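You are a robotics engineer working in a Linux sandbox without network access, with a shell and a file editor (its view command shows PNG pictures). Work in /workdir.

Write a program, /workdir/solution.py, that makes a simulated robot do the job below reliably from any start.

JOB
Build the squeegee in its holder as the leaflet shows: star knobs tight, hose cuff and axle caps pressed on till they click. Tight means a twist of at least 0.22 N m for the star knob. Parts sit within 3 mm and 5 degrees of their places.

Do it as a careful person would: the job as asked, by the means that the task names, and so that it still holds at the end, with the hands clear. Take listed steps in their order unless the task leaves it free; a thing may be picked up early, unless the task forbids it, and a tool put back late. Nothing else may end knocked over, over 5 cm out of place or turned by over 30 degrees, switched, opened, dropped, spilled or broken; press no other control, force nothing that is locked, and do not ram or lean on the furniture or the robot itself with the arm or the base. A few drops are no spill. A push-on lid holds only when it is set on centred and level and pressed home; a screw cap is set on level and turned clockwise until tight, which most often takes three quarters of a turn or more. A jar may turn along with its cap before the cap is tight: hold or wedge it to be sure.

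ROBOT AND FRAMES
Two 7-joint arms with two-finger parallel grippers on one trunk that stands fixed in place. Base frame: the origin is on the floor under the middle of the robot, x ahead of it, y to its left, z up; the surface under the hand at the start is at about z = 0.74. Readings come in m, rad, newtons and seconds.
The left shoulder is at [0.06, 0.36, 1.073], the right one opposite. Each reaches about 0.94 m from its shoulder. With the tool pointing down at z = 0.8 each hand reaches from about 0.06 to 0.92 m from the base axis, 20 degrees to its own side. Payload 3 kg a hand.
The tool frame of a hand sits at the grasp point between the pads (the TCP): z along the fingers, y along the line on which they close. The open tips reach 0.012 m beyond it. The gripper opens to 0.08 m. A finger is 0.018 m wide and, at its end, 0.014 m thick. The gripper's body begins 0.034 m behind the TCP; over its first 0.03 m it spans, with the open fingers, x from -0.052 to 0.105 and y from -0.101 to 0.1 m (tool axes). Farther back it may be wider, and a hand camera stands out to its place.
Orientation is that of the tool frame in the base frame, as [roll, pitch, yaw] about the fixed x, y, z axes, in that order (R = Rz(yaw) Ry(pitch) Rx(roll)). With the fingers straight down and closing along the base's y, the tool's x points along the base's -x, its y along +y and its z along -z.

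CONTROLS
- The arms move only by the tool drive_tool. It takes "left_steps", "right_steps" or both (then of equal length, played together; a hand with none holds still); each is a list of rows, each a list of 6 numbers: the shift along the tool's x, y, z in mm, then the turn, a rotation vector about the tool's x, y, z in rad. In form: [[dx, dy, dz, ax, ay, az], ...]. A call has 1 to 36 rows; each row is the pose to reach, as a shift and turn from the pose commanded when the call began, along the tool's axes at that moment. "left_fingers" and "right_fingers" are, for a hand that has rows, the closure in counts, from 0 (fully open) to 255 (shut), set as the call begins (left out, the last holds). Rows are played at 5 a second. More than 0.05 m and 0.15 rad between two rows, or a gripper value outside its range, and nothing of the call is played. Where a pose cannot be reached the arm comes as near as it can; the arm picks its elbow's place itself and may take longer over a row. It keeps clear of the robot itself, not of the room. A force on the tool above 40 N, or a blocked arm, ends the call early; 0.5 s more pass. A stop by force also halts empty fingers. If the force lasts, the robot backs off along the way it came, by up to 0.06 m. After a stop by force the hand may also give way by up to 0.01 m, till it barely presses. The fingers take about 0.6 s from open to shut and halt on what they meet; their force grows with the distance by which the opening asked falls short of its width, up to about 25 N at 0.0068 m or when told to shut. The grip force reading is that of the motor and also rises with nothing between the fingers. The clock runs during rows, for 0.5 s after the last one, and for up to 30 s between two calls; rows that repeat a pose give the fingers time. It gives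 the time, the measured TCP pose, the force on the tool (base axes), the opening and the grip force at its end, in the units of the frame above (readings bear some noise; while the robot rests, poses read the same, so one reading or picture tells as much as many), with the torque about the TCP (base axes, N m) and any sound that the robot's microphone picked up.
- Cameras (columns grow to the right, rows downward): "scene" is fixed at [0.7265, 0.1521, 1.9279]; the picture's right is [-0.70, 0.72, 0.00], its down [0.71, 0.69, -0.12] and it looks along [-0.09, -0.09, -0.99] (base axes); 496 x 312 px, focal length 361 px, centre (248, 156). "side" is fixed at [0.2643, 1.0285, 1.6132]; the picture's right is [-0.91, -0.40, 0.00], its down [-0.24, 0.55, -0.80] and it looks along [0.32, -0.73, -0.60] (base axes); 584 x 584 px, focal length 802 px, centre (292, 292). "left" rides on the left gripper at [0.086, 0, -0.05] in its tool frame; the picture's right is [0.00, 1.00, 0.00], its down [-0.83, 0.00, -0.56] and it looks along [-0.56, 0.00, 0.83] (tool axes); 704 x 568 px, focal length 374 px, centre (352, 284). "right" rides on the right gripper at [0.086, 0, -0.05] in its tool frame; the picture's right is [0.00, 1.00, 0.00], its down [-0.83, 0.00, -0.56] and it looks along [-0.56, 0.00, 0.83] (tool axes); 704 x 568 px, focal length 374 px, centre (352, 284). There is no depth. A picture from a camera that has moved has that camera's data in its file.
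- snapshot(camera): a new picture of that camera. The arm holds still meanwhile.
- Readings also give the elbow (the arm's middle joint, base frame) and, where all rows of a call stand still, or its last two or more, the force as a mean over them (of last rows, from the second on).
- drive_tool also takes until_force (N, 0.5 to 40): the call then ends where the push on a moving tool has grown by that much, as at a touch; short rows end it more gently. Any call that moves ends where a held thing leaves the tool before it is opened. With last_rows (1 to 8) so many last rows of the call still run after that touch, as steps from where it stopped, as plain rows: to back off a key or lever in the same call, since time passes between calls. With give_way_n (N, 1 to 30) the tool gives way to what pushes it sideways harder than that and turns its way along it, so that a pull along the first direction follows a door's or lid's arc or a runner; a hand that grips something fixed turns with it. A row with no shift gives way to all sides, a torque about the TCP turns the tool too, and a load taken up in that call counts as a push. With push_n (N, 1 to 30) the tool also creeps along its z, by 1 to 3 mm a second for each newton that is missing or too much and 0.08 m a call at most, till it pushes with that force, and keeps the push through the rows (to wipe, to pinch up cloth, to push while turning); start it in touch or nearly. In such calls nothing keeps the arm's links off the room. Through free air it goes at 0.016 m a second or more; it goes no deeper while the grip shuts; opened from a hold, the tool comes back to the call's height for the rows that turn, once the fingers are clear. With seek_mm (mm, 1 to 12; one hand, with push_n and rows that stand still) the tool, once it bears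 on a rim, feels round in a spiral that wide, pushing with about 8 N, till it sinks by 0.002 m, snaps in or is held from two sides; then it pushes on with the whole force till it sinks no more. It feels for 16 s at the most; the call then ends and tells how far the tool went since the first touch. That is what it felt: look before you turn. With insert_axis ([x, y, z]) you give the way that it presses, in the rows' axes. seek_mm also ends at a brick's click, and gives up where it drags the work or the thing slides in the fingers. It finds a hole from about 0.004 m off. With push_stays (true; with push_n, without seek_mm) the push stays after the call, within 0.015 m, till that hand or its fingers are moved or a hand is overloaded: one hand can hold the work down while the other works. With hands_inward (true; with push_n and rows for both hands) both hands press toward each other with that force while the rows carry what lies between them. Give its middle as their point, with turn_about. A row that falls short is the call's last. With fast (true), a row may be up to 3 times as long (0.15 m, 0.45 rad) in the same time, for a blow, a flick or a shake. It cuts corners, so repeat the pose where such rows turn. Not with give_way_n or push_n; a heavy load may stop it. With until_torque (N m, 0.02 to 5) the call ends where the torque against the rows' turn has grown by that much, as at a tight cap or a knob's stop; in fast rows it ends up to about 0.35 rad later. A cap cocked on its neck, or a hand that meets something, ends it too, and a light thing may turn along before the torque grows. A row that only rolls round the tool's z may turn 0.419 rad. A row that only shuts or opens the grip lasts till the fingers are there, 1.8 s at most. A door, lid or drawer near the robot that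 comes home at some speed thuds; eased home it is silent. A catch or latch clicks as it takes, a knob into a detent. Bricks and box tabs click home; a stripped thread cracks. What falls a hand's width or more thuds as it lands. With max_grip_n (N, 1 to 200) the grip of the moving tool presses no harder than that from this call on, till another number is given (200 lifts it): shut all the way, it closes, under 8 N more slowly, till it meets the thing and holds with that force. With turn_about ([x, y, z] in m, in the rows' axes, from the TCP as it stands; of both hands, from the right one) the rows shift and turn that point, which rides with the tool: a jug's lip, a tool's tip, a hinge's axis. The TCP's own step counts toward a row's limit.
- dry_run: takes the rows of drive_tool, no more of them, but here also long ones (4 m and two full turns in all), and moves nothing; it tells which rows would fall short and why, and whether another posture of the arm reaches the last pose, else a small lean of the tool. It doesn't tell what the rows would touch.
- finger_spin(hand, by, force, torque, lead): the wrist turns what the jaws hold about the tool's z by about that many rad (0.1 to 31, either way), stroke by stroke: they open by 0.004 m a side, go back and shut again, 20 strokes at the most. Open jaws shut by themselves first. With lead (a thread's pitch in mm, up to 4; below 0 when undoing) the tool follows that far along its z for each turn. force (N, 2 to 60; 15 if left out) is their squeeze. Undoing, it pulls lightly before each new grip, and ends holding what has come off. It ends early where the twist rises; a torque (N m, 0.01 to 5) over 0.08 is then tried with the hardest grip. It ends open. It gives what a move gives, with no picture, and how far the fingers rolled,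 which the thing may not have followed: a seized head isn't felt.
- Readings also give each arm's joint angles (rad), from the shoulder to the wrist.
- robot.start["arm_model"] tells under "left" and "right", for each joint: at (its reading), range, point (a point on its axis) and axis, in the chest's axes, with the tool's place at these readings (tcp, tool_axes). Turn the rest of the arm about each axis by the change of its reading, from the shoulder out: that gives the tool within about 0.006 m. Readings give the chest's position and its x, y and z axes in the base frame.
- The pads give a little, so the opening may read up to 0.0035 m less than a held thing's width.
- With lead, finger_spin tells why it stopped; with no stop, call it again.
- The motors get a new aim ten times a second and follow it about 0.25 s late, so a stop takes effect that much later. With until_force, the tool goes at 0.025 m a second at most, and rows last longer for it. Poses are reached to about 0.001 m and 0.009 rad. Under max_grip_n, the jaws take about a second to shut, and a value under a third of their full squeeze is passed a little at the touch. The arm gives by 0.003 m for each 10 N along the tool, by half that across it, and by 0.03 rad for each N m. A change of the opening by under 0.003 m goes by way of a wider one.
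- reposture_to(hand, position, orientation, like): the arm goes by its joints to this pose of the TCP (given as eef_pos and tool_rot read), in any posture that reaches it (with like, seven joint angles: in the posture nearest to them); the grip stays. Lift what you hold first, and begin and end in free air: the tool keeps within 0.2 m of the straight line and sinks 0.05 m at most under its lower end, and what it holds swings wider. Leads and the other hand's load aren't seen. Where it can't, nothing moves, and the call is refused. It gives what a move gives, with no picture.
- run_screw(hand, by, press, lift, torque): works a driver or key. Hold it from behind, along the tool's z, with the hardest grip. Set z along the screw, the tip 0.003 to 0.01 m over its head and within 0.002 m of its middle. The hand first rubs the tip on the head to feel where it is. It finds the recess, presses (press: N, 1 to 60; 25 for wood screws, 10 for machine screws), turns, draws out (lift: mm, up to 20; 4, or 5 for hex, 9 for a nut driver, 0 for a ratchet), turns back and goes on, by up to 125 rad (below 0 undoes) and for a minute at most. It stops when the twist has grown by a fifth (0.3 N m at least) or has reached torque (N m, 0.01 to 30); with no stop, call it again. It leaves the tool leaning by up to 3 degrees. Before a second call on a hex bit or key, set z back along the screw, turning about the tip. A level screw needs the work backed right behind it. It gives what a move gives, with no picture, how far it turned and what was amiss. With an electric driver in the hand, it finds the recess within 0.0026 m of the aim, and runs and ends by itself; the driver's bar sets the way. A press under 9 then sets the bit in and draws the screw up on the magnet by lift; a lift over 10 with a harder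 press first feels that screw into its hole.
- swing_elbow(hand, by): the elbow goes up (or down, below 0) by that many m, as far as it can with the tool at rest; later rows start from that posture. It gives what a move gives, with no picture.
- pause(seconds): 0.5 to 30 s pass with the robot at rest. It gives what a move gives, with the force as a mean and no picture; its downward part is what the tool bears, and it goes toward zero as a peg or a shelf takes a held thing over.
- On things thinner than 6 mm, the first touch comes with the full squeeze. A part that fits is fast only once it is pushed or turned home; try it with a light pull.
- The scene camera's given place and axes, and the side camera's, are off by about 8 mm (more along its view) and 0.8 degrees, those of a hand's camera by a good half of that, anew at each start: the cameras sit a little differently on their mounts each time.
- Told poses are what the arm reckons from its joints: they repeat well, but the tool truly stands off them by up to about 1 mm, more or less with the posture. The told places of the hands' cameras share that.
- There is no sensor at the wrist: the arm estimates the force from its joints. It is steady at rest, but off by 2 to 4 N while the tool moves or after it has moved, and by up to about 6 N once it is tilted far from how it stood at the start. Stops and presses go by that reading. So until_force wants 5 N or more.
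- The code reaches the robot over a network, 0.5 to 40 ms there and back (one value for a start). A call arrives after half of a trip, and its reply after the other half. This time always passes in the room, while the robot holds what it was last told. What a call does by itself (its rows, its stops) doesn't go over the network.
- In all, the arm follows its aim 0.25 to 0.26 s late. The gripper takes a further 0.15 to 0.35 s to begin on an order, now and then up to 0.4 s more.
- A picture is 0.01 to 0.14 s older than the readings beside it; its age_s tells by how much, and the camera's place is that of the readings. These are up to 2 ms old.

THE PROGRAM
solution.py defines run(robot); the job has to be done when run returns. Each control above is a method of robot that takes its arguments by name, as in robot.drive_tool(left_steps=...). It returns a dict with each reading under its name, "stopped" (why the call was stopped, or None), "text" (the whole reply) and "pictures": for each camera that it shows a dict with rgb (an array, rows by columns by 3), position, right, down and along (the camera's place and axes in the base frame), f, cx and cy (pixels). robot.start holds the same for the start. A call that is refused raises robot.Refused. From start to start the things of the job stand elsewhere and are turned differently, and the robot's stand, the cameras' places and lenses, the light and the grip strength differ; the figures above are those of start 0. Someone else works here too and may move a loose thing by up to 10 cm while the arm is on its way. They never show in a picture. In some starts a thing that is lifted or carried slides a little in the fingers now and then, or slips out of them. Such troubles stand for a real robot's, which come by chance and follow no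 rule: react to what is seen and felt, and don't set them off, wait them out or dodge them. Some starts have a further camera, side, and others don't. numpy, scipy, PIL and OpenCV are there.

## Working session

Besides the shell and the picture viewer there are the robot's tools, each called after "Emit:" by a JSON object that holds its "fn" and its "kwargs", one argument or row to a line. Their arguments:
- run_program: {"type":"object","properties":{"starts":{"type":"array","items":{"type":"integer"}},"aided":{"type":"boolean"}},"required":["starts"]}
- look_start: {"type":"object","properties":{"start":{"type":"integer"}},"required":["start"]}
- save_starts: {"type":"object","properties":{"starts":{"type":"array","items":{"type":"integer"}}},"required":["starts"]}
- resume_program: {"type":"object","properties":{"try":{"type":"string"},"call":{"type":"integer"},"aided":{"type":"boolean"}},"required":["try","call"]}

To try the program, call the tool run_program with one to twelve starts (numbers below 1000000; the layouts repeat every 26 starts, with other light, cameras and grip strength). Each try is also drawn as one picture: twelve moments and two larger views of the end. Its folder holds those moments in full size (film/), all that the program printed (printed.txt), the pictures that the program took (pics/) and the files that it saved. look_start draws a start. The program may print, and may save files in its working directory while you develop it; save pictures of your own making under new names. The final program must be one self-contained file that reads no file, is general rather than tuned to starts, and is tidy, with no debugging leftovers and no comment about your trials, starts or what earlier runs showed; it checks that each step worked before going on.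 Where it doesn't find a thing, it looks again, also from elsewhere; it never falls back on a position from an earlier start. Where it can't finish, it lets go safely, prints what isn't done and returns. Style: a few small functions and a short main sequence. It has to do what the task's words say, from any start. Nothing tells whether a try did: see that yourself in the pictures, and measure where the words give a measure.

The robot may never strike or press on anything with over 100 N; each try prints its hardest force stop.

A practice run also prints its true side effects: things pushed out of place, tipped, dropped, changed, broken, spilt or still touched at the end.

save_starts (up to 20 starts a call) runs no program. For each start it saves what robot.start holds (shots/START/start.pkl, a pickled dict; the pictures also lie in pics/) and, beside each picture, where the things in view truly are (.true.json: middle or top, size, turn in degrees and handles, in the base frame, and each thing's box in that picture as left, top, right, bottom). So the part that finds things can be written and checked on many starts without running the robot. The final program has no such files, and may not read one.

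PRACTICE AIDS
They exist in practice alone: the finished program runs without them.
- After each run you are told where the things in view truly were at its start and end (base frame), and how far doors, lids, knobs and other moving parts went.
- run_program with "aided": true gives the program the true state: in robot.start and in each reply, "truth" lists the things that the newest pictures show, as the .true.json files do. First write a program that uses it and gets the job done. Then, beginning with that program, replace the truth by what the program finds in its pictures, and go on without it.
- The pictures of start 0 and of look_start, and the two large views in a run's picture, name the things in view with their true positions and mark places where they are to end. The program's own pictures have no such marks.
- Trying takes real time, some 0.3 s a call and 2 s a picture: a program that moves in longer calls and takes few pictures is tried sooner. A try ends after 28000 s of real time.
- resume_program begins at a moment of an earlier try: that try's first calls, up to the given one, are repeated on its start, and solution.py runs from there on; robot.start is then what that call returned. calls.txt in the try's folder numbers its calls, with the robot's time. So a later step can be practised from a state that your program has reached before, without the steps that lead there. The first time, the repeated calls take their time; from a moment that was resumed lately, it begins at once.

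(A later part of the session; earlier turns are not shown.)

```bash
cd /workdir && for d in runs/02[0145]_*; do awk -v d=${d#runs/} '/STEP/{step=$0; sub(/.*STEP /,"",step)} /left the tool/ && !/PRINT/{p=$0; sub(/.* p \[/,"",p); sub(/\].*/,"",p); r=$0; sub(/.*stopped in row /,"",r); sub(/ .*/,"",r); print d, step, "|", $6, $7, "row", r, "p", p}' $d/trace.txt; done | cut -c1-130
```

```text
020_start25 2 clamp cover | travel>go 14 row 7 p 0.6701, -0.0007, 0.8997
021_start1 2 clamp cover | travel>go 15 row 7 p 0.6623, -0.0531, 0.9002
021_start10 2 clamp cover | travel>go 15 row 7 p 0.6689, 0.0471, 0.9061
021_start10 13 hose cuff | travel>go 15 row 8 p 0.887, -0.1351, 0.9011
021_start11 16 bumper wheel | travel>go 17 row 8 p 0.8213, 0.3783, 0.8993
021_start13 17 bumper wheel | travel>go 15 row 11 p 0.8121, -0.1468, 0.8978
021_start16 12 neck seal | travel>go 20 row 2 p 0.7102, 0.348, 0.7619
021_start18 16 bumper wheel | travel>go 8 row 8 p 0.8367, 0.2843, 0.8782
021_start2 16 bumper wheel | travel>go 20 row 9 p 0.6887, 0.0466, 0.9005
021_start21 12 neck seal | put_back>feel 4 row 3 p 0.8043, 0.0514, 0.868
024_start37 15 flanged bush | carry>go 19 row 7 p 0.6564, -0.2162, 0.79
024_start38 0 plain rubber strip | travel>go 16 row 8 p 0.6807, 0.1395, 0.9056
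024_start39 14 flanged bush | carry>go 17 row 13 p 0.8744, 0.2625, 0.8496
024_start40 16 bumper wheel | carry>go 22 row 7 p 0.6838, 0.3142, 0.7955
024_start58 0 plain rubber strip | travel>go 15 row 8 p 0.6471, -0.1203, 0.906
024_start58 17 bumper wheel | carry>go 14 row 9 p 0.8299, -0.3328, 0.8465
025_start10 0 seat_body | drop_test>go 10 row 7 p 0.6337, -0.1651, 0.7995
025_start25 0 clear_body | move_body>go 16 row 5 p 0.805, 0.0024, 0.8418
025_start8 2 clamp cover | carry>go 12 row 9 p 0.7521, -0.0484, 0.8673
```

```bash
cd /workdir && ls && wc -l src/*.py dev/*.py && cat build.sh && cat src/10_geometry.py src/20_hand.py
```

```text
__pycache__
build.sh
dev
pics
res.sh
runs
shots
solution.py
src
start0
tools
  231 src/10_geometry.py
  163 src/20_hand.py
  361 src/30_vision.py
  141 src/40_survey.py
  184 src/45_plan.py
   46 src/48_check.py
  124 src/50_arcs.py
  180 src/60_round.py
  100 src/70_body.py
   73 src/80_run.py
  132 dev/debug.py
   12 dev/e1.py
   24 dev/e2.py
   29 dev/e3.py
   21 dev/e4.py
   21 dev/e5.py
   50 dev/lib0.py
   13 dev/t1.py
   18 dev/t2.py
   13 dev/t3.py
   42 dev/x1.py
 1978 total
#!/bin/bash
# build.sh final | build.sh [before-hooks file] ; DEV='python line' is appended after the hooks
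cd /workdir
if [ "$1" = final ]; then cat src/*.py > solution.py
else cat src/*.py "$@" dev/debug.py > solution.py; echo "$DEV" >> solution.py; fi
python3 -m py_compile solution.py
"""Builds the squeegee in its holder, step by step as the leaflet shows.

Each hand first calibrates its camera on the slots of the squeegee body. Each part is then
found by its colour, measured by fitting its outline, measured again in the fingers, set on
with a guarded move and checked. The tool leans away from the shoulder to gain reach.
Lengths are in metres and angles in radians; a pose is a 4 x 4 matrix in the base frame.
"""
import re
from contextlib import suppress
from copy import copy
from dataclasses import dataclass, field, replace
from functools import cache
from itertools import product

import cv2
import numpy as np
from scipy.optimize import least_squares
from scipy.spatial.transform import Rotation

TABLE = 0.74
PLATE, PLATE_THICKNESS = 0.052, 0.016   # the top of the body over the bench
ARC = 0.6                   # radius of the body, the strips and the cover
SLOT_OFFSET, SLOT_HALF_WIDTH, SLOT_END = 0.022, 0.0032, 0.1727
STUDS, AXLES = (0.135, 0.06, -0.06, -0.135), (0.205, -0.205)
STUD_TOP, AXLE_TOP, NECK_TOP = 0.0345, 0.0315, 0.047     # over the top of the body
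LOBE = 2 * np.pi / 5        # from one lobe of a knob to the next
LEAD = 0.00125 / 2 / np.pi  # how far a knob sinks for each radian
TIGHT = 0.4                 # N m: the 0.22 asked for, and the error of the reading
UPPER_ARM, FOREARM = 0.3266, 0.3928
OVER_PINS = TABLE + PLATE + PLATE_THICKNESS + 0.006
AWKWARD = 2.5               # the cost from which a way to grip a part is avoided
TRAVEL = 0.93               # height of the TCP between places
POSTURE = [-0.25, 0.25, 0, 2.0, -0.1, 0.7, -2.8]    # joint angles of an arm at rest


class Setback(Exception):
    """A step did not go as planned."""


# ---------------------------------------------------------------- poses

def shift(x=0.0, y=0.0, z=0.0):
    pose = np.eye(4)
    pose[:3, 3] = x, y, z
    return pose


def turn(x=0.0, y=0.0, z=0.0):
    pose = np.eye(4)
    pose[:3, :3] = Rotation.from_rotvec([x, y, z]).as_matrix()
    return pose


def twist(step):
    return shift(*step[:3]) @ turn(*step[3:])


def untwist(pose):
    return np.r_[pose[:3, 3], Rotation.from_matrix(pose[:3, :3]).as_rotvec()]


def apply(pose, points):
    return np.asarray(points) @ pose[:3, :3].T + pose[:3, 3]


inv = np.linalg.inv
DOWN = np.diag([-1.0, 1.0, -1.0, 1.0])


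def tool(position, yaw, lean=0.0, roll=0.0):
    """A tool pose. At yaw 0 the camera is on the robot's side; a lean lifts the camera."""
    return shift(*position) @ turn(z=yaw) @ turn(y=lean) @ turn(x=roll) @ DOWN


def raised(pose, by):
    return shift(z=by) @ pose


def at_height(pose, z):
    return raised(pose, z - pose[2, 3])


def heading(pose):
    return np.arctan2(pose[1, 0], pose[0, 0])


def wrapped(angle):
    return (angle + np.pi) % (2 * np.pi) - np.pi


def distance(a, b):
    return np.linalg.norm(a[:3, 3] - b[:3, 3])


def sag(y):
    """How far the arc runs ahead of its middle at y."""
    return ARC - np.sqrt(ARC ** 2 - np.square(y))


def on_arc(y, z=0.0, x=0.0):
    return shift(sag(y) + x, y, z)


def slid(pose, by):
    """The pose of an arc that has slid along itself."""
    return pose @ shift(ARC) @ turn(z=by / ARC) @ shift(-ARC)


# ---------------------------------------------------------------- parts

def ring(radius, z, count=32, lobes=0.0):
    angle = np.linspace(0, 2 * np.pi, count, endpoint=False)
    radius = radius + lobes * np.cos(5 * angle)
    return np.c_[radius * np.cos(angle), radius * np.sin(angle), np.full(count, z)]


def turned(*profile):
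    """A convex turned piece, from (radius, height) pairs in millimetres."""
    return [np.vstack([ring(r / 1000, z / 1000) for r, z in profile])]


def pillar(y, radius, foot, top):
    """A round piece that stands on the arc at y."""
    return apply(on_arc(y), np.vstack([ring(radius, foot), ring(radius, top)]))


def swept(half_length, *sections):
    """Convex pieces of an arc, from cross-sections of (half width, height) in millimetres."""
    pieces, stations = [], np.linspace(-half_length, half_length, 19)
    for section in sections:
        cuts = [[(sag(y) + side * w / 1000, y, z / 1000) for w, z in section for side in (-1, 1)]
                for y in stations]
        pieces += [np.array(a + b) for a, b in zip(cuts, cuts[1:])]
    return pieces


def slab(half_length, half_width, tip, tip_width, *heights):
    """Convex pieces of a flat arc with chamfered ends."""
    ends = [np.array([(sag(y) + side * w / 1000, end * y, z / 1000) for side in (-1, 1) for z in heights
                      for y, w in ((half_length, half_width), (tip, tip_width))]) for end in (-1, 1)]
    return swept(half_length, [(half_width, z) for z in heights]) + ends


def star():
    """Convex pieces of the star knob: its hub and the wedges of its five-lobed head."""
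    rings = [ring(r / 1000, z / 1000, 40, 0.00175) for r, z in ((14.9, 13.8), (15.7, 14.7), (15.7, 24), (13.7, 26))]
    wedges = [np.array([r[j] for r in rings for j in (i - 1, i)] + [(0, 0, 0.0138), (0, 0, 0.026)])
              for i in range(40)]
    return wedges + turned((8.2, 0), (9.2, 1), (9.2, 14))


@dataclass(eq=False)
class Kind:
    name: str
    pieces: list
    contrast: tuple         # weights of R, G and B in which the part outshines its background
    hue: tuple              # log(R/G) and log(B/G) under the bench's white balance, where it is pale
    grip_width: float
    grip_height: float = 0.002                  # of the fingertips over the part's foot
    brightness: tuple = (25, 400)
    hue_spread: float = 0.3
    fill: float = 0.6                           # least share of its outline that has this colour
    rims: list = field(default_factory=list)    # dark holes in the top, as (x, y, z, radius)
    wall: float = 0.0                           # how far off its axis a ring is taken by its wall
    squeeze: float = 200
    tilts: tuple = ()                           # at which it rests when it has fallen over
    mouth: float = None                         # a radius at which its foot is hollow and its top is not

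    def __post_init__(self):
        corners = np.vstack(self.pieces)
        radii = np.linalg.norm(corners[:, :2], axis=1)
        self.height, self.radius = corners[:, 2].max(), radii.max()
        self.grip_top = corners[radii > min(self.grip_width / 2, self.radius) - 0.0002, 2].max()

    def resting(self, tilt):
        """Its pose with the top tilted toward -x, from the point of the bench under its middle."""
        pose = turn(y=-tilt) @ shift(z=-self.height / 2)
        return raised(pose, -apply(pose, np.vstack(self.pieces))[:, 2].min())


@dataclass(eq=False)
class Part:
    kind: Kind
    pose: np.ndarray
    score: float = 0.0

    @property
    def middle(self):
        return self.pose @ shift(z=self.kind.height / 2)

    @property
    def tilt(self):
        return np.arccos(np.clip(self.pose[2, 2], -1, 1))


WARM, WHITE = (1, 0, -1), (1, 0, 0)
TUMBLES = (np.pi / 2, np.pi)
STRIP = swept(0.17, [(1.4, 0), (2.2, 1), (2.2, 40)], [(4.8, 40), (4.8, 48.2), (4, 49)])
PLAIN = Kind("plain rubber strip", STRIP, (1, -1, 0), (0.85, -0.05), 0.0096)
NOTCHED = Kind("notched rubber strip", STRIP, (0, 1, -1), (0.41, -0.87), 0.0096)
COVER = Kind("clamp cover", swept(0.168, [(27.5, 0), (27.5, 9)]), (0, 0, -1), (-0.04, 0.09), 0.055,
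             brightness=(40, 125), hue_spread=0.12)
WASHER = Kind("thick washer", turned((11.5, 0), (12.15, 0.6), (12.15, 7.4), (11.5, 8)), (2, 0, -1.3), (-0.02, 0.03),
              0.024, brightness=(140, 400), hue_spread=0.11)
KNOB = Kind("star knob", star(), WARM, (0.04, -0.55), 0.034, 0.0085, brightness=(70, 400),
            tilts=(1.0, *TUMBLES), mouth=0.001)
GRID = Kind("debris grid", turned((11, 0), (11, 17.4), (10.4, 18)), WARM, (0.6, -0.41), 0.022, 0.0105, hue_spread=0.34,
            fill=0.45, tilts=TUMBLES, mouth=0.0)
SEAL = Kind("neck seal", turned((22, 0), (22.6, 0.7), (22.6, 7.3), (22, 8)), (-1, 2, -1), (-0.72, -0.32), 0.009,
            0.003, hue_spread=0.45, fill=0.45, wall=0.018, squeeze=6)
CUFF = Kind("hose cuff", turned((18.6, 0), (19.6, 1), (19.6, 49.6), (18.6, 50.6)), (-1.4, 0, 1), (-0.7, 0.55),
            0.039, 0.028, tilts=TUMBLES, mouth=0.0146)
BUSH = Kind("flanged bush", turned((11.4, 0), (11.9, 0.5), (11.9, 2.5)) + turned((8, 2.5), (8, 19.6), (6.5, 21)),
            WARM, (0.13, -0.52), 0.016, 0.005, hue_spread=0.4, tilts=(1.8, np.pi))
WHEEL = Kind("bumper wheel", turned((25.5, 0), (27, 1.5), (27, 15.5), (25.5, 17)), WHITE, (-0.03, 0.04), 0.054,
             0.006, brightness=(150, 400), hue_spread=0.12, fill=0.45, rims=[(0, 0, 0.017, 0.0168)])
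CAP = Kind("axle cap", turned((10.3, 0), (11, 0.7), (11, 12.4), (7, 14.5), (1, 15.2)), (1, -1, 0), (0.75, -0.02),
           0.022, 0.002, tilts=TUMBLES, mouth=0.001)
ARCS = (PLAIN, NOTCHED, COVER)
ROUND = (WASHER, KNOB, GRID, SEAL, CUFF, BUSH, WHEEL, CAP)
# What shows best of a part in the fingers and of one that is sunk into the body, and which marks another's post.
HUBS = {WHEEL: replace(WHEEL, pieces=turned((16.8, 17), (16.8, 17.1)), contrast=(-1, 0, 0), rims=[])}
SHOWING = {PLAIN: STRIP[18:], NOTCHED: STRIP[18:], GRID: turned((11, 13), (11, 17.4), (10.4, 18))}
GUIDES = {KNOB: WASHER, CUFF: SEAL, WHEEL: BUSH, CAP: WHEEL}

PINS, PIN_RADIUS = (0.1, -0.1), 0.0035
POSTS = [(0, 0.015, NECK_TOP), *((y, 0.004, STUD_TOP) for y in STUDS), *((y, 0.004, AXLE_TOP) for y in AXLES)]
POST_PIECES = [pillar(y, radius, 0, top) for y, radius, top in POSTS]
BODY = Kind("squeegee body", slab(0.21, 30.5, 0.223, 17, -16, 0) + POST_PIECES, (1 / 3, 1 / 3, 1 / 3), (0, 0), 0.03)
HOLDER = (slab(0.186, 38.6, 0.1985, 27, -52, -46) + [pillar(y, 0.012, -0.046, -0.012) for y in PINS]
          + [pillar(y, PIN_RADIUS, -0.012, 0) for y in PINS] + [pillar(y, 0.008, -0.046, -0.04) for y in (0.17, -0.17)])


# ---------------------------------------------------------------- moving

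class Hand:
    """One arm with its gripper and camera. Both hands share one dict of readings."""

    def __init__(self, robot, name, readings):
        self.robot, self.name, self.readings = robot, name, readings
        self.side = 1 if name == "left" else -1
        model = robot.start["arm_model"][name]
        self.shoulder = np.add(readings["chest position"], model["point"][0])
        self.aim = self.pose
        self.mount = np.zeros(6)        # true place of the camera, from its told place
        self.body = None                # the squeegee body as this hand sees it
        self.gain = bench_gain(robot.start["pictures"][name])
        self.source = None              # the pose in which it took what it holds
        self.clicked = False

    def read(self, what):
        return np.array(self.readings[f"{self.name}_{what}"])

    @property
    def pose(self):
        pose = shift(*self.read("eef_pos"))
        pose[:3, :3] = Rotation.from_euler("xyz", self.read("tool_rot")).as_matrix()
        return pose

    @property
    def width(self):
        return float(self.read("gripper_width"))

    def bearing(self, position):
        return np.arctan2(position[1] - self.shoulder[1], position[0] - self.shoulder[0])

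    def wrist(self, pose):
        """How far the shoulder is from the wrist along and across the tool, and the last joint's turn."""
        x, y, z = (self.shoulder - pose[:3, 3]) @ pose[:3, :3]
        middle = -self.side * 0.8
        return z + 0.207, np.hypot(x, y) - 0.088, middle + wrapped(np.arctan2(y, x) - middle)

    def angles(self, pose):
        """Position, tilt vector and yaw of a tool pose, the yaw within the wrist's travel."""
        axis = np.cross([0, 0, -1], pose[:3, 2])
        sine = np.linalg.norm(axis)
        tilt = axis * np.arctan2(sine, -pose[2, 2]) / max(sine, 1e-12)
        near = self.bearing(pose[:3, 3]) + self.wrist(pose)[2]
        return np.r_[pose[:3, 3], tilt, near + wrapped(heading(turn(*-tilt) @ pose @ DOWN) - near)]

    def reaches(self, *poses, spare=0.006):
        """Whether the arm is long enough for the poses, and its last two joints have the travel."""
        for along, across, roll in map(self.wrist, poses):
            length = np.hypot(along, across)
            if not (0.25 < length < UPPER_ARM + FOREARM - spare and -3.55 < self.side * roll < 1.98):
                return False
            elbow = np.arccos((length ** 2 + FOREARM ** 2 - UPPER_ARM ** 2) / (2 * length * FOREARM))
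            if np.arctan2(across, -along) - elbow < -0.33:
                return False
        return True

    def play(self, poses, width=None, **options):
        """Plays one row for each pose. Returns why the call ended early, or None."""
        rows = [untwist(inv(self.aim) @ pose) * [1000, 1000, 1000, 1, 1, 1] for pose in poses]
        options[self.name + "_steps"] = np.round(rows, 5).tolist()
        if width is not None:
            options[self.name + "_fingers"] = int(np.clip(round(255 * (1 - width / 0.08)), 0, 255))
        try:
            reply = self.robot.drive_tool(**options)
        except self.robot.Refused as refusal:
            raise Setback(f"a move was refused: {refusal}") from refusal
        self.readings.update(reply)
        self.clicked |= bool(re.search(r"heard:.*(click|snap)", reply["text"]))
        short = "out of reach" if "out of reach" in reply["text"] else None
        ended = reply["stopped"] or short
        self.aim = self.pose if ended else poses[-1]
        return ended

    def path(self, goals, pace):
        poses, start = [], self.angles(self.aim)
        for goal in map(self.angles, goals):
            step = goal - start
            swing = np.linalg.norm(step[3:6]) + abs(step[6])
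            count = int(max(np.linalg.norm(step[:3]) / pace, swing / 0.14)) + 1
            for q in np.linspace(start, goal, count + 1)[1:]:
                poses.append(shift(*q[:3]) @ turn(*q[3:6]) @ turn(z=q[6]) @ DOWN)
            start = goal
        return poses

    def go(self, *goals, width=None, pace=0.045, settle=2):
        """Moves through free air by way of the goals."""
        poses = self.path(goals, pace)
        poses += poses[-1:] * settle
        while poses:
            swings = [np.linalg.norm(untwist(inv(self.aim) @ pose)[3:]) for pose in poses[:36]]
            count = next((i for i, swing in enumerate(swings) if swing > 2.8), len(swings))
            ended = self.play(poses[:count], width)
            if ended:
                raise Setback(f"the {self.name} hand was stopped: {ended}")
            poses, width = poses[count:], None
        if settle and distance(self.pose, self.aim) > 0.001:
            self.aim = self.pose

    def trim(self, goal, width=None):
        """Moves to the goal and takes up what the arm leaves of the way."""
        self.go(goal, width=width)
        miss = untwist(inv(self.pose) @ goal)
        if np.linalg.norm(miss[:3]) > 0.0004 or np.linalg.norm(miss[3:]) > 0.004:
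            self.play([self.aim @ twist(miss)] * 2)

    def travel(self, goal, width=None, height=TRAVEL, pace=0.045):
        """Goes up, across and down to the goal."""
        up = at_height(self.aim, max(height, self.aim[2, 3]))
        self.go(up, at_height(goal, max(height, goal[2, 3])), goal, width=width, pace=pace)

    def feel(self, *goals, force=6, pace=0.004):
        """Moves gently by way of the goals. Returns whether it met something."""
        poses = self.path(goals, pace)[:35]
        met = self.play(poses + poses[-1:], until_force=force)
        if met and force < 8:       # the reading jumps in free air too, so a light touch has to be felt twice
            poses = poses[np.argmin([distance(pose, self.pose) for pose in poses]) + 1:] + poses[-1:]
            met = self.play(poses, until_force=force)
        return bool(met)

    def seek(self, force=10):
        """Presses down and feels round for the way in. Returns whether it found one."""
        ended = self.play([self.aim] * 2, push_n=force, seek_mm=4, insert_axis=(-self.aim[2, :3]).tolist())
        self.aim = self.pose
        return bool(ended)

    def grip(self, width, squeeze=200):
        self.play([self.aim], width, max_grip_n=squeeze)

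    def take(self, kind, squeeze=None):
        """Shuts the fingers on a part and checks that they hold it."""
        self.grip(0, squeeze or kind.squeeze)
        if not -0.005 < self.width - kind.grip_width < 0.006:
            raise Setback(f"the fingers missed the {kind.name}")
        self.source, self.clicked = self.aim, False

    def let_go(self, play=0.008):
        self.grip(self.width + play)
        self.source = None
        self.go(raised(self.aim, 0.05))

    def look(self):
        return View(self.robot.snapshot(camera=self.name)["pictures"][self.name], self)

    @property
    def twisted(self):
        """Whether the shoulder has drifted toward a posture in which it runs out of travel."""
        return abs(self.read("joint angles")[[0, 2]]).max() > 1.25

    def park(self):
        rest = tool(np.r_[self.shoulder[:2] + [0.62, self.side * 0.15], 1.0], -self.side * 2.6, 0.2)
        with suppress(Setback):
            if distance(self.aim, rest) > 0.01:
                self.travel(rest)
        if self.twisted and self.aim[2, 3] > TRAVEL - 0.01:
            with suppress(self.robot.Refused):
                self.readings.update(self.robot.reposture_to(
                    hand=self.name, position=rest[:3, 3].tolist(), like=POSTURE,
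                    orientation=Rotation.from_matrix(rest[:3, :3]).as_euler("xyz").tolist()))
                self.aim = self.pose
```

```bash
cd /workdir && cat src/30_vision.py src/40_survey.py
```

```text
# ---------------------------------------------------------------- seeing

BENCH = np.array([135.0, 163.0, 188.0], np.float32)
# Edges of a finger pad's outline: both ends (mm from the pad's face) and the normal in the picture.
PAD_EDGES = [((7.3, 1, 9.8), (7.3, 7, 9.8), (0, -1)),
             ((-8.75, 1, -6.3), (-8.75, 7, -6.3), (0, 1)),
             ((-8.75, 0, -5.5), (-8.75, 0, 0), (-0.94, 0.33)),
             ((-8.6, 0, 8.2), (-6, 0, 11.2), (-1, 0))]


def sample(image, pixels):
    pixels = pixels.astype(np.float32)
    return cv2.remap(image, pixels[..., 0], pixels[..., 1], cv2.INTER_LINEAR,
                     borderMode=cv2.BORDER_REPLICATE)


def hues(rgb):
    light = np.log(rgb + 4)
    return light[..., [0, 2]] - light[..., 1:2]


def bench_gain(picture):
    """Gains of R, G and B that give the bench its usual colour in this camera."""
    view = View(picture)
    patch, seen = view.from_above(cv2.blur(view.rgb, (5, 5)), TABLE, (0.76, picture["position"][1]), (0.16, 0.3), 0.008)
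    hue = hues(patch[seen]) @ [1, 1j]
    commonest = max(hue[::5], key=lambda value: np.sum(abs(hue - value) < 0.03))
    return BENCH / np.percentile(patch[seen][abs(hue - commonest) < 0.04], 65, axis=0)


def finger_pieces(width):
    """Convex pieces of both fingers in the tool frame."""
    tip = [(x, y, z) for x in (-0.0095, 0.0095) for y in (0, 0.0135) for z in (-0.006, 0.012)]
    shank = [(x, y, z) for x in (-0.0105, 0.0105)
             for y, z in ((0.008, -0.006), (0.0135, -0.006), (0.027, -0.022), (0.01, -0.036), (0.027, -0.036))]
    return [(np.array(piece) + [0, width / 2, 0]) * [1, side, 1] for piece in (tip, shank) for side in (-1, 1)]


class View:
    """A picture with its camera; that of a hand is white balanced and knows what is hidden."""

    def __init__(self, picture, hand=None):
        self.rgb = picture["rgb"].astype(np.float32)
        self.told = shift(*picture["position"])
        axes = np.array([picture["right"], picture["down"], picture["along"]]).T
        self.told[:3, :3] = Rotation.from_matrix(axes).as_matrix()
        self.focal, self.centre = picture["f"], np.array([picture["cx"], picture["cy"]]) - 0.5
        self.mount = hand.mount if hand else np.zeros(6)
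        self.open = np.pad(np.ones(np.subtract(self.rgb.shape[:2], 6), np.uint8), 3)
        if hand:
            self.tcp = hand.pose
            self.rgb *= hand.gain
            self.expose()
            self.hide(finger_pieces(hand.width), self.tcp, 3 if hand.mount.any() else 25)

    def expose(self):
        coarse = cv2.blur(self.rgb, (5, 5))[::5, ::5]
        bench = coarse[np.linalg.norm(hues(coarse) - hues(BENCH), axis=-1) < 0.05]
        if len(bench) > 300:
            self.rgb *= BENCH[1] / np.percentile(bench[:, 1], 65)

    @property
    def camera(self):
        return self.told @ twist(self.mount)

    def project(self, points, camera=None):
        local = apply(inv(self.camera if camera is None else camera), points)
        return local[..., :2] / np.maximum(local[..., 2:], 0.01) * self.focal + self.centre

    def ground(self, pixel, z):
        """The point at height z that is seen at this pixel."""
        camera = self.camera
        ray = camera[:3, :3] @ np.r_[(np.asarray(pixel) - self.centre) / self.focal, 1]
        return camera[:3, 3] + ray * (z - camera[2, 3]) / min(ray[2], -1e-6)

    def shows(self, pixels):
        return sample(self.open, pixels[None])[0] > 0

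    def hulls(self, pieces, pose):
        """The outline in the picture of each piece, as its corners and their pixels."""
        pixels = np.split(self.project(apply(pose, np.vstack(pieces))), np.cumsum([len(p) for p in pieces]))
        for corners, spots in zip(pieces, pixels):
            order = cv2.convexHull(spots.astype(np.float32), returnPoints=False)[:, 0]
            yield corners[order], spots[order]

    def paint(self, pieces, pose):
        mask = np.zeros_like(self.open)
        for _, spots in self.hulls(pieces, pose):
            cv2.fillConvexPoly(mask, np.round(spots * 16).astype(np.int32), 1, shift=4)
        return mask

    def hide(self, pieces, pose, margin=4):
        self.open[cv2.dilate(self.paint(pieces, pose), np.ones((2 * margin + 1,) * 2)) > 0] = 0

    def channel(self, weights):
        return cv2.GaussianBlur(self.rgb @ np.float32(weights), (0, 0), 0.8)

    def coloured(self, kind):
        """Mask of the pixels that have the colour of this kind of part."""
        rgb = cv2.GaussianBlur(self.rgb, (0, 0), 0.8)
        light, hue, wanted = rgb.mean(axis=-1), hues(rgb) @ [1, 1j], complex(*kind.hue)
        if abs(wanted) < 0.2:
            near = abs(hue - wanted) < kind.hue_spread
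        else:
            near = (abs(hue) > 0.55 * abs(wanted)) & (abs(np.angle(hue / wanted)) < kind.hue_spread)
        return (near & (light > kind.brightness[0]) & (light < kind.brightness[1])).astype(np.uint8) & self.open

    def from_above(self, image, z, middle, half, step):
        """The image laid on the plane at height z (rows along x), and where it is seen."""
        x, y = (m + np.arange(-round(h / step), round(h / step) + 1) * step for m, h in zip(middle, half))
        pixels = self.project(np.stack(np.broadcast_arrays(x[:, None], y[None], z), axis=-1))
        return sample(image, pixels), sample(self.open, pixels) > 0


def find_edges(image, pixels, normals, reach):
    """The steepest fall of the image along each normal: its offset in pixels and its steepness."""
    offsets = np.arange(-reach - 1, reach + 1.1, 0.5)
    lines = pixels[:, None] + offsets[:, None] * normals[:, None]
    along = (normals[:, ::-1] * [1, -1])[:, None]
    profile = sum(sample(image, lines + k * along) for k in (-1, 0, 1)) / 3
    fall, offsets = profile[:, :-2] - profile[:, 2:], offsets[1:-1]
    best = np.argmax((fall * np.exp(-0.5 * (offsets / reach) ** 2))[:, 1:-1], axis=1) + 1
    before, peak, after = (fall[np.arange(len(best)), best + k] for k in (-1, 0, 1))
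    nudge = (before - after) / np.minimum(before - 2 * peak + after, -1e-6) / 4
    return offsets[best] + np.clip(nudge, -0.5, 0.5), np.where(peak >= np.maximum(before, after), peak, 0)


def image_normals(view, pose, points, outward):
    """Normals in the picture of level edges with these outward directions."""
    pixels = view.project(apply(pose, points))
    along = view.project(apply(pose, points + 1e-4 * np.cross(outward, [0, 0, 1]))) - pixels
    out = view.project(apply(pose, points + 1e-4 * outward)) - pixels
    normals = along[:, ::-1] * [1, -1] / np.linalg.norm(along, axis=1, keepdims=True)
    return normals * np.sign(np.sum(normals * out, axis=1, keepdims=True))


def outline(view, kind, pose):
    """Points on the visible outline of a part, with their outward normals in the picture."""
    corners, spots = zip(*view.hulls(kind.pieces, pose))
    start, end = np.vstack(corners), np.vstack([np.roll(c, -1, axis=0) for c in corners])
    sides = np.vstack([np.roll(s, -1, axis=0) - s for s in spots])
    lengths = np.linalg.norm(sides, axis=1) + 1e-9
    counts = np.clip(np.ceil(lengths / 5), 1, 12).astype(int)
    index = np.repeat(np.arange(len(counts)), counts)
    share = (np.arange(len(index)) - (np.cumsum(counts) - counts)[index] + 0.5) / counts[index]
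    points = start[index] + share[:, None] * (end - start)[index]
    normals = (sides[:, ::-1] * [1, -1] / lengths[:, None])[index]
    pixels = view.project(apply(pose, points))
    outer = sample(view.paint(kind.pieces, pose) * 255, (pixels + 1.6 * normals)[None])[0] < 100
    points, normals = points[outer], normals[outer]
    for x, y, z, radius in kind.rims:
        rim = ring(radius, z) + [x, y, 0]
        points = np.vstack([points, rim])
        normals = np.vstack([normals, image_normals(view, pose, rim, -ring(1, 0))])
    return points, normals


def slot_edges(view, pose):
    """Points on the edges of the body's slots and pin holes, with normals toward the dark side."""
    points, outward = [], []
    y, across = np.linspace(-0.168, 0.168, 70), np.linspace(-0.0018, 0.0018, 6)
    for slot in (-SLOT_OFFSET, SLOT_OFFSET):
        for side in (-1, 1):
            points += [np.c_[sag(y) + slot + side * SLOT_HALF_WIDTH, y, 0 * y],
                       np.c_[sag(SLOT_END) + slot + across, side * SLOT_END + 0 * across, 0 * across]]
            outward += [-side * np.c_[1 + 0 * y, -y / ARC, 0 * y], np.tile([0, -side, 0], (len(across), 1))]
    points = np.vstack(points + [apply(on_arc(y), ring(PIN_RADIUS, 0, 20)) for y in PINS])
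    outward = np.vstack(outward + [-ring(1, 0, 20) for _ in PINS])
    behind = sample(view.paint(POST_PIECES, pose) * 255, view.project(apply(pose, points))[None])[0] > 0
    return points[~behind], image_normals(view, pose, points[~behind], outward[~behind])


def match_edges(view, image, kind, pose, reach):
    """Model points, their normals, the pixels where edges were found, and which count."""
    points, normals = slot_edges(view, pose) if kind is BODY else outline(view, kind, pose)
    pixels = view.project(apply(pose, points))
    shown = view.shows(pixels)
    if shown.sum() < 12:
        raise Setback("a part is out of sight")
    points, normals, pixels = points[shown], normals[shown], pixels[shown]
    offsets, steepness = find_edges(image, pixels, normals, reach)
    return points, normals, pixels + offsets[:, None] * normals, steepness > max(4, 0.15 * np.percentile(steepness, 80))


def fit(view, kind, pose, spread, frame=None, reaches=(8, 4, 2)):
    """Fits a pose to the edges in a view; spread says how free it is along the frame's axes.

    Returns the pose and the share of the outline that lies on an edge of the picture.
    """
    image = view.channel(kind.contrast)
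    frame = pose if frame is None else frame
    spread, local, step = np.array(spread), inv(frame) @ pose, np.zeros(6)
    for reach in reaches:
        points, normals, found, clear = match_edges(view, image, kind, pose, reach)

        def misses(trial):
            spots = view.project(apply(frame @ twist(trial * spread) @ local, points))
            return np.sum((spots - found) * normals, axis=1)

        slopes = np.array([misses(step + d) - misses(step - d) for d in 1e-3 * np.eye(6)]).T / 2e-3
        for _ in range(4):
            miss = misses(step)
            weighted = slopes.T * clear / (1 + (miss / (0.25 * reach + 0.2)) ** 2)
            step = step - np.linalg.solve(weighted @ slopes + np.eye(6), weighted @ miss + step)
        pose = frame @ twist(step * spread) @ local
    return pose, np.mean(clear & (abs(misses(step)) < 1.3))


def match_arc(view, image, z, bands):
    """The pose on the plane at z where the image is high along bands of (x, half width, half length, value)."""
    step, middle, half = 0.002, np.array([0.74, 0.0]), np.array([0.34, 0.65])
    plan, seen = view.from_above(image, z, middle, half, step)
    plan[~seen] = np.median(plan[seen])
    grid = np.stack(np.meshgrid(np.arange(-70, 71), np.arange(-125, 126), [0], indexing="ij"), axis=-1)[:, :, 0] * step
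    best = (-np.inf, None)
    for yaw in np.arange(-0.4, 0.41, 0.02):
        x, y, _ = apply(turn(z=-yaw), grid).transpose(2, 0, 1)
        pattern = np.zeros(x.shape, np.float32)
        for offset, half_width, half_length, value in bands:
            pattern[(abs(x - sag(y) - offset) < half_width) & (abs(y) < half_length)] = value
        pattern[pattern < 0] *= pattern[pattern > 0].sum() / -pattern[pattern < 0].sum()
        scores = cv2.filter2D(plan, -1, pattern / pattern[pattern > 0].sum(), borderType=cv2.BORDER_REPLICATE)
        cell = np.unravel_index(np.argmax(scores), scores.shape)
        if scores[cell] > best[0]:
            best = (scores[cell], shift(*(middle - half + np.array(cell) * step), z) @ turn(z=yaw))
    return best[1]


LEVEL = (0.02, 0.02, 0.0003, 0, 0, 0.2)     # spread of a part that stands on the bench


def find_body(view, z=TABLE + PLATE):
    bands = [(0, 0.042, 0.24, -1), (0, 0.03, 0.222, 1),
             (-SLOT_OFFSET, 0.003, SLOT_END, -4), (SLOT_OFFSET, 0.003, SLOT_END, -4)]
    guess = match_arc(view, view.channel(WHITE), z, bands)
    guesses = [slid(guess, by) for by in np.arange(-0.03, 0.031, 0.005)]
    fits = [fit(view, BODY, pose, (0.02, 0.02, 0.01, 0.01, 0.01, 0.1), reaches=(6, 4, 3, 2)) for pose in guesses]
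    return max(fits, key=lambda result: result[1])


def pad_edges(views, width):
    """Points on the outline of both finger pads (tool frame), their normals, and where they are seen."""
    image = -np.mean([view.channel((1 / 3,) * 3) for view in views], axis=0)
    shifts = np.stack(np.meshgrid(np.arange(-45, 46), np.arange(-45, 46)), axis=-1).reshape(-1, 1, 2)
    results = []
    for side in (-1, 1):
        points = np.vstack([np.linspace(a, b, 8) for a, b, _ in PAD_EDGES]) / 1000
        points = (points + [0, width / 2, 0]) * [1, side, 1]
        normals = np.repeat([normal for _, _, normal in PAD_EDGES], 8, axis=0) * [side, 1]
        trials = views[0].project(apply(views[0].tcp, points)) + shifts
        falls = sample(image, trials - 1.5 * normals) - sample(image, trials + 1.5 * normals)
        pixels = trials[np.argmax(np.minimum(falls, 30).sum(axis=1))]
        offsets, steepness = find_edges(image, pixels, normals, 2)
        results.append((points, normals, pixels + offsets[:, None] * normals, steepness > 4))
    return [np.concatenate(pair) for pair in zip(*results)]


def calibrate(hand, views):
    """Finds the camera's true mount and the body's pose from the slots and the finger pads."""
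    fits = [find_body(view) for view in views]
    sightings = [(view, match_edges(view, view.channel(BODY.contrast), BODY, pose, 2))
                 for view, (pose, support) in zip(views, fits) if support > 0.4]
    if len(sightings) < 3:
        raise Setback("the body was not seen clearly")
    pads = pad_edges(views, hand.width)
    rough = max(fits, key=lambda result: result[1])[0]
    rough = shift(*rough[:2, 3], TABLE + PLATE) @ turn(z=heading(rough))
    spread = np.r_[[0.005] * 3, [0.008] * 3, 0.02, 0.02, 0.001, 1e-5, 1e-5, 0.05,
                   ([0.0004] * 3 + [0.001] * 3) * len(sightings)]

    def gaps(view, mount, pose, edges):
        points, normals, found, clear = edges
        spots = view.project(apply(pose, points), view.told @ twist(mount))
        return np.sum((spots - found) * normals, axis=1)[clear]

    def misses(trial):
        mount, offset, *errors = (trial * spread).reshape(-1, 6)
        slots = [0.4 * gaps(view, mount, rough @ twist(offset) @ twist(error), edges)
                 for (view, edges), error in zip(sightings, errors)]
        return np.concatenate([trial, gaps(views[0], mount, views[0].tcp, pads), *slots])

    solution = least_squares(misses, np.zeros(len(spread)), loss="soft_l1").x * spread
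    hand.mount, hand.body = solution[:6], rough @ twist(solution[6:12])


def match_ends(view, kind, pose):
    """Slides a long part along its arc to where it best covers its colour."""
    votes = 2.0 * view.coloured(kind) - view.open
    return max((slid(pose, by) for by in sorted(np.arange(-0.04, 0.041, 0.002), key=abs)),
               key=lambda trial: np.sum(votes * view.paint(kind.pieces, trial)))


def measure(view, kind, guess, spread=LEVEL, alone=True):
    """Fits a part near the guess, and scores it from 0 to 1 by its edges and by its colour, which it may have alone."""
    colour, best = view.coloured(kind), Part(kind, guess)
    frame = shift(*best.middle[:3, 3]) if kind in ROUND else guess
    for angle in (0, 0.42, -0.42) if kind is KNOB else (0,):
        try:
            pose, support = fit(view, kind, guess @ turn(z=angle), spread, frame)
        except Setback:
            continue
        shape = view.paint(kind.pieces, pose)
        near, far = (cv2.dilate(shape, np.ones((size, size))) for size in (7, 17))
        fill, spill = (np.sum(colour & area) / max(np.sum(view.open & area), 30) for area in (shape, far - near))
        score = support * min(fill / kind.fill, 1) * max(1 - 2 * spill * alone, 0)
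        if score > best.score:
            best = Part(kind, pose, score)
    return best


def is_inverted(view, part):
    """Whether the end that a standing part turns up shows the hole of its foot."""
    light, kind = view.channel((1 / 3,) * 3), part.kind
    mouth = view.project(apply(part.pose, ring(kind.mouth, kind.height * (part.tilt < 1))))
    whole = light[view.paint(kind.pieces, part.pose) > 0]
    return view.shows(mouth).all() and np.median(sample(light, mouth[None])) < 0.58 * np.percentile(whole, 80)


def remeasure(view, part):
    """Measures a part that rests on the bench, upright or not."""
    if 0.5 < part.tilt < 3:
        return measure(view, part.kind, part.pose, (*LEVEL[:3], 0.08, 0.08, 0.2))
    part = measure(view, part.kind, part.pose)
    if part.score and part.kind.mouth is not None and is_inverted(view, part) != (part.tilt > 3):
        part.score /= 3
    return part


def toppled(view, part):
    """The part in the pose of a fallen one, if that fits better. Only a whole, steep view can tell."""
    kind, found = part.kind, [part]
    ray = view.camera[:3, 3] - part.middle[:3, 3]
    if np.linalg.norm(ray[:2]) > 0.6 * ray[2] or not view.shows(view.project(apply(part.middle, ring(kind.radius, 0)))).all():
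        return part
    votes = 2.0 * view.coloured(kind) - view.open
    for tilt in kind.tilts:
        rest = kind.resting(tilt)
        place = view.ground(view.project(part.middle[:3, 3]), TABLE + Part(kind, rest).middle[2, 3])
        guesses = [shift(*place[:2], TABLE) @ turn(z=yaw) @ rest for yaw in np.arange(12 if tilt < 3 else 1) * np.pi / 6]
        guesses.sort(key=lambda guess: -np.sum(votes * view.paint(kind.pieces, guess)))
        found += [remeasure(view, Part(kind, guess)) for guess in guesses[:4]]
    return max(found, key=lambda part: part.score)


def spot(view, kind):
    """What may be parts of this kind that stand on the bench in this view."""
    colour = view.coloured(kind).astype(np.float32)
    if kind not in ROUND:
        width = kind.grip_width / 2
        guess = match_arc(view, colour, TABLE + 0.9 * kind.height, [(0, width + 0.01, 0.19, -1), (0, width, 0.17, 1)])
        guesses = [match_ends(view, kind, measure(view, kind, at_height(guess, TABLE)).pose)]
    else:
        step, middle, half = 0.002, np.array([0.77, 0.0]), np.array([0.26, 0.76])
        plan, _ = view.from_above(colour, TABLE + 0.7 * kind.height, middle, half, step)
        size = round(kind.radius / step / 0.9) | 1
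        scores = cv2.GaussianBlur(plan, (0, 0), 0.7 * size) - cv2.GaussianBlur(plan, (0, 0), 1.6 * size)
        peaks = np.argwhere((scores > 0.07) & (scores == cv2.dilate(scores, np.ones((2 * size + 1,) * 2))))
        guesses = [shift(*(middle - half + peak * step), TABLE) for peak in peaks]
    return [remeasure(view, Part(kind, guess)) for guess in guesses]


# ---------------------------------------------------------------- finding things

class Job:
    """The two hands, the parts that lie loose on the bench and those that are built in."""

    def __init__(self, robot):
        readings = dict(robot.start)
        self.hands = [Hand(robot, name, readings) for name in ("left", "right")]
        self.loose = []
        self.body = np.eye(4)   # the body's pose, from its place in the holder
        self.built = []         # poses from that place too
        self.leaflet = []       # convex pieces
        self.missed = None      # where the part now in work was last seen
        self.tried = []         # the poses in which it could not be gripped

    def use(self, hand):
        """Takes the other hand out of the way, and untwists this one."""
        for other in self.hands:
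            if other is not hand or hand.twisted:
                other.park()
        return hand

    def beside_body(self):
        """The hand on whose side the body stands."""
        return self.use(self.hands[0 if self.hands[0].body[1, 3] > -0.02 else 1])

    def structure(self, hand):
        """The pieces and poses of the holder, the body and all that is built in."""
        return [(HOLDER, hand.body), (BODY.pieces, hand.body @ self.body),
                *((part.kind.pieces, hand.body @ part.pose) for part in self.built)]

    def look_at_bench(self, hand):
        view = hand.look()
        for pieces, pose in self.structure(hand):
            view.hide(pieces, pose)
        return view

    def notice(self, view, kinds):
        """Brings the list of loose parts up to date with a view."""
        found = [part for kind in kinds for part in spot(view, kind)]
        found += [remeasure(view, part) for part in self.loose if part.kind in kinds]
        plain, seen = [part for part in found if part.score > 0.45], []
        found += [toppled(view, part) for part in found
                  if part.kind.tilts and part.score > 0.02 and not any(same(part, other) for other in plain)]
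        for part in sorted(found, key=lambda part: -part.score):
            if part.score > 0.35 and not any(same(part, other) for other in seen):
                seen.append(part)
        for part in seen:
            rivals = [other for other in self.loose if same(part, other)]
            if all(other.score < part.score + 0.2 * (other.kind is part.kind) for other in rivals):
                self.loose = [other for other in self.loose if other not in rivals] + [part]


def same(part, other):
    if part.kind in ROUND and other.kind in ROUND:
        return distance(part.middle, other.middle) < 0.7 * (part.kind.radius + other.kind.radius)
    return part.kind is other.kind


def overlook(hand, spot, yaw, pitch, span):
    """The tool pose from which the camera looks at a spot from this far away."""
    pose = tool((0, 0, 0), yaw, pitch)
    sight = apply(pose, [0.086, 0, -0.05]) + span * apply(pose, [-0.38, 0, 0.925])
    return within_reach(hand, shift(*(np.asarray(spot) - sight)) @ pose)


def within_reach(hand, pose):
    for _ in range(60):
        if not hand.reaches(pose):
            pose = shift(*0.01 * (hand.shoulder - pose[:3, 3]) * [1, 1, 0]) @ pose
    return pose


def learn_body(hand):
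    """Looks at the body from several sides to calibrate the hand's camera."""
    side = hand.side
    hand.travel(overlook(hand, (0.8, side * 0.08, TABLE + PLATE), -side * np.pi, 0.4, 0.3), width=0.08)
    views = [hand.look()]
    body, _ = find_body(views[0])
    for y, yaw, lean, height in ((0.05, 0, -0.3, 0.12), (0.12, np.pi / 2, 0, 0.1), (0.12, np.pi, 0.45, 0.085)):
        hand.go(within_reach(hand, tool(apply(body, [-0.02, side * y, height]), -side * yaw, lean)), settle=3)
        views.append(hand.look())
    calibrate(hand, views)


def leaflet_pieces(view, body):
    """Steps that rise from the foot of the leaflet, if it is seen behind the body."""
    step, middle, half = 0.005, body[:2, 3] + [0.22, 0], np.array([0.16, 0.4])
    plan, seen = view.from_above(cv2.blur(view.rgb, (3, 3)), TABLE, middle, half, step)
    other = np.uint8(seen & (np.linalg.norm(hues(plan) - hues(BENCH), axis=-1) > 0.13))
    patches = cv2.findContours(other, cv2.RETR_EXTERNAL, cv2.CHAIN_APPROX_SIMPLE)[0]
    feet = [middle - half + patch[:, 0, ::-1] * step for patch in patches if np.ptp(patch[:, 0, 0]) * step > 0.12]
    return [np.c_[foot + [back - step, 0], np.full(len(foot), TABLE + 0.02 + 2.7 * back)]
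            for foot in feet for back in np.arange(0, 0.08, 0.008)]


def scan(job, hand, x, y, span):
    """Looks down at a place on the bench and notes the small parts there."""
    job.use(hand).travel(overlook(hand, (x, y, TABLE), -hand.side * np.pi, 0.4, span), width=0.08)
    view = job.look_at_bench(hand)
    job.notice(view, ROUND)
    return view


def survey(job):
    for hand in job.hands[::-1]:
        learn_body(job.use(hand))
        for x, y, span in ((0.02, 0.13, 0.36), (0, 0.45, 0.36), (-0.13, 0.33, 0.33)):
            job.leaflet += leaflet_pieces(scan(job, hand, *apply(hand.body, (x, hand.side * y, 0))[:2], span), hand.body)
    find_round(job, ROUND)
    find_arc(job, job.beside_body(), PLAIN)


def find_round(job, kinds):
    """The loose parts of these kinds; looks all over the bench while some are missing."""
    def known():
        return [part for part in job.loose if part.kind in kinds]

    wanted = sum(kind in kinds for _, kind, _ in STEPS[len(job.built):])
    for x, y, side in product((-0.11, 0.07), (0.3, 0.06, 0.52), (1, -1)):
        if len(known()) < wanted:
            place = apply(job.hands[0].body, (x, side * y, 0))
            scan(job, job.hands[int(place[1] < 0)], *place[:2], 0.28)
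    if not known():
        raise Setback(f"no {kinds[0].name} was found")
    return known()


def find_arc(job, hand, kind):
    """Looks for a strip or the cover, from more than one place if need be."""
    for x, y, span in ((-0.125, 0.0, 0.34), (-0.07, 0.12, 0.4), (-0.15, -0.1, 0.4)):
        place = apply(hand.body, (x, hand.side * y, -PLATE))
        hand.travel(overlook(hand, place, -hand.side * np.pi, 0.4, span), width=0.08)
        job.loose = [part for part in job.loose if part.kind in ROUND]
        job.notice(job.look_at_bench(hand), ARCS[ARCS.index(kind):] + ROUND)
        for part in job.loose:
            if part.kind is kind:
                return part
    raise Setback(f"the {kind.name} was not found")
```

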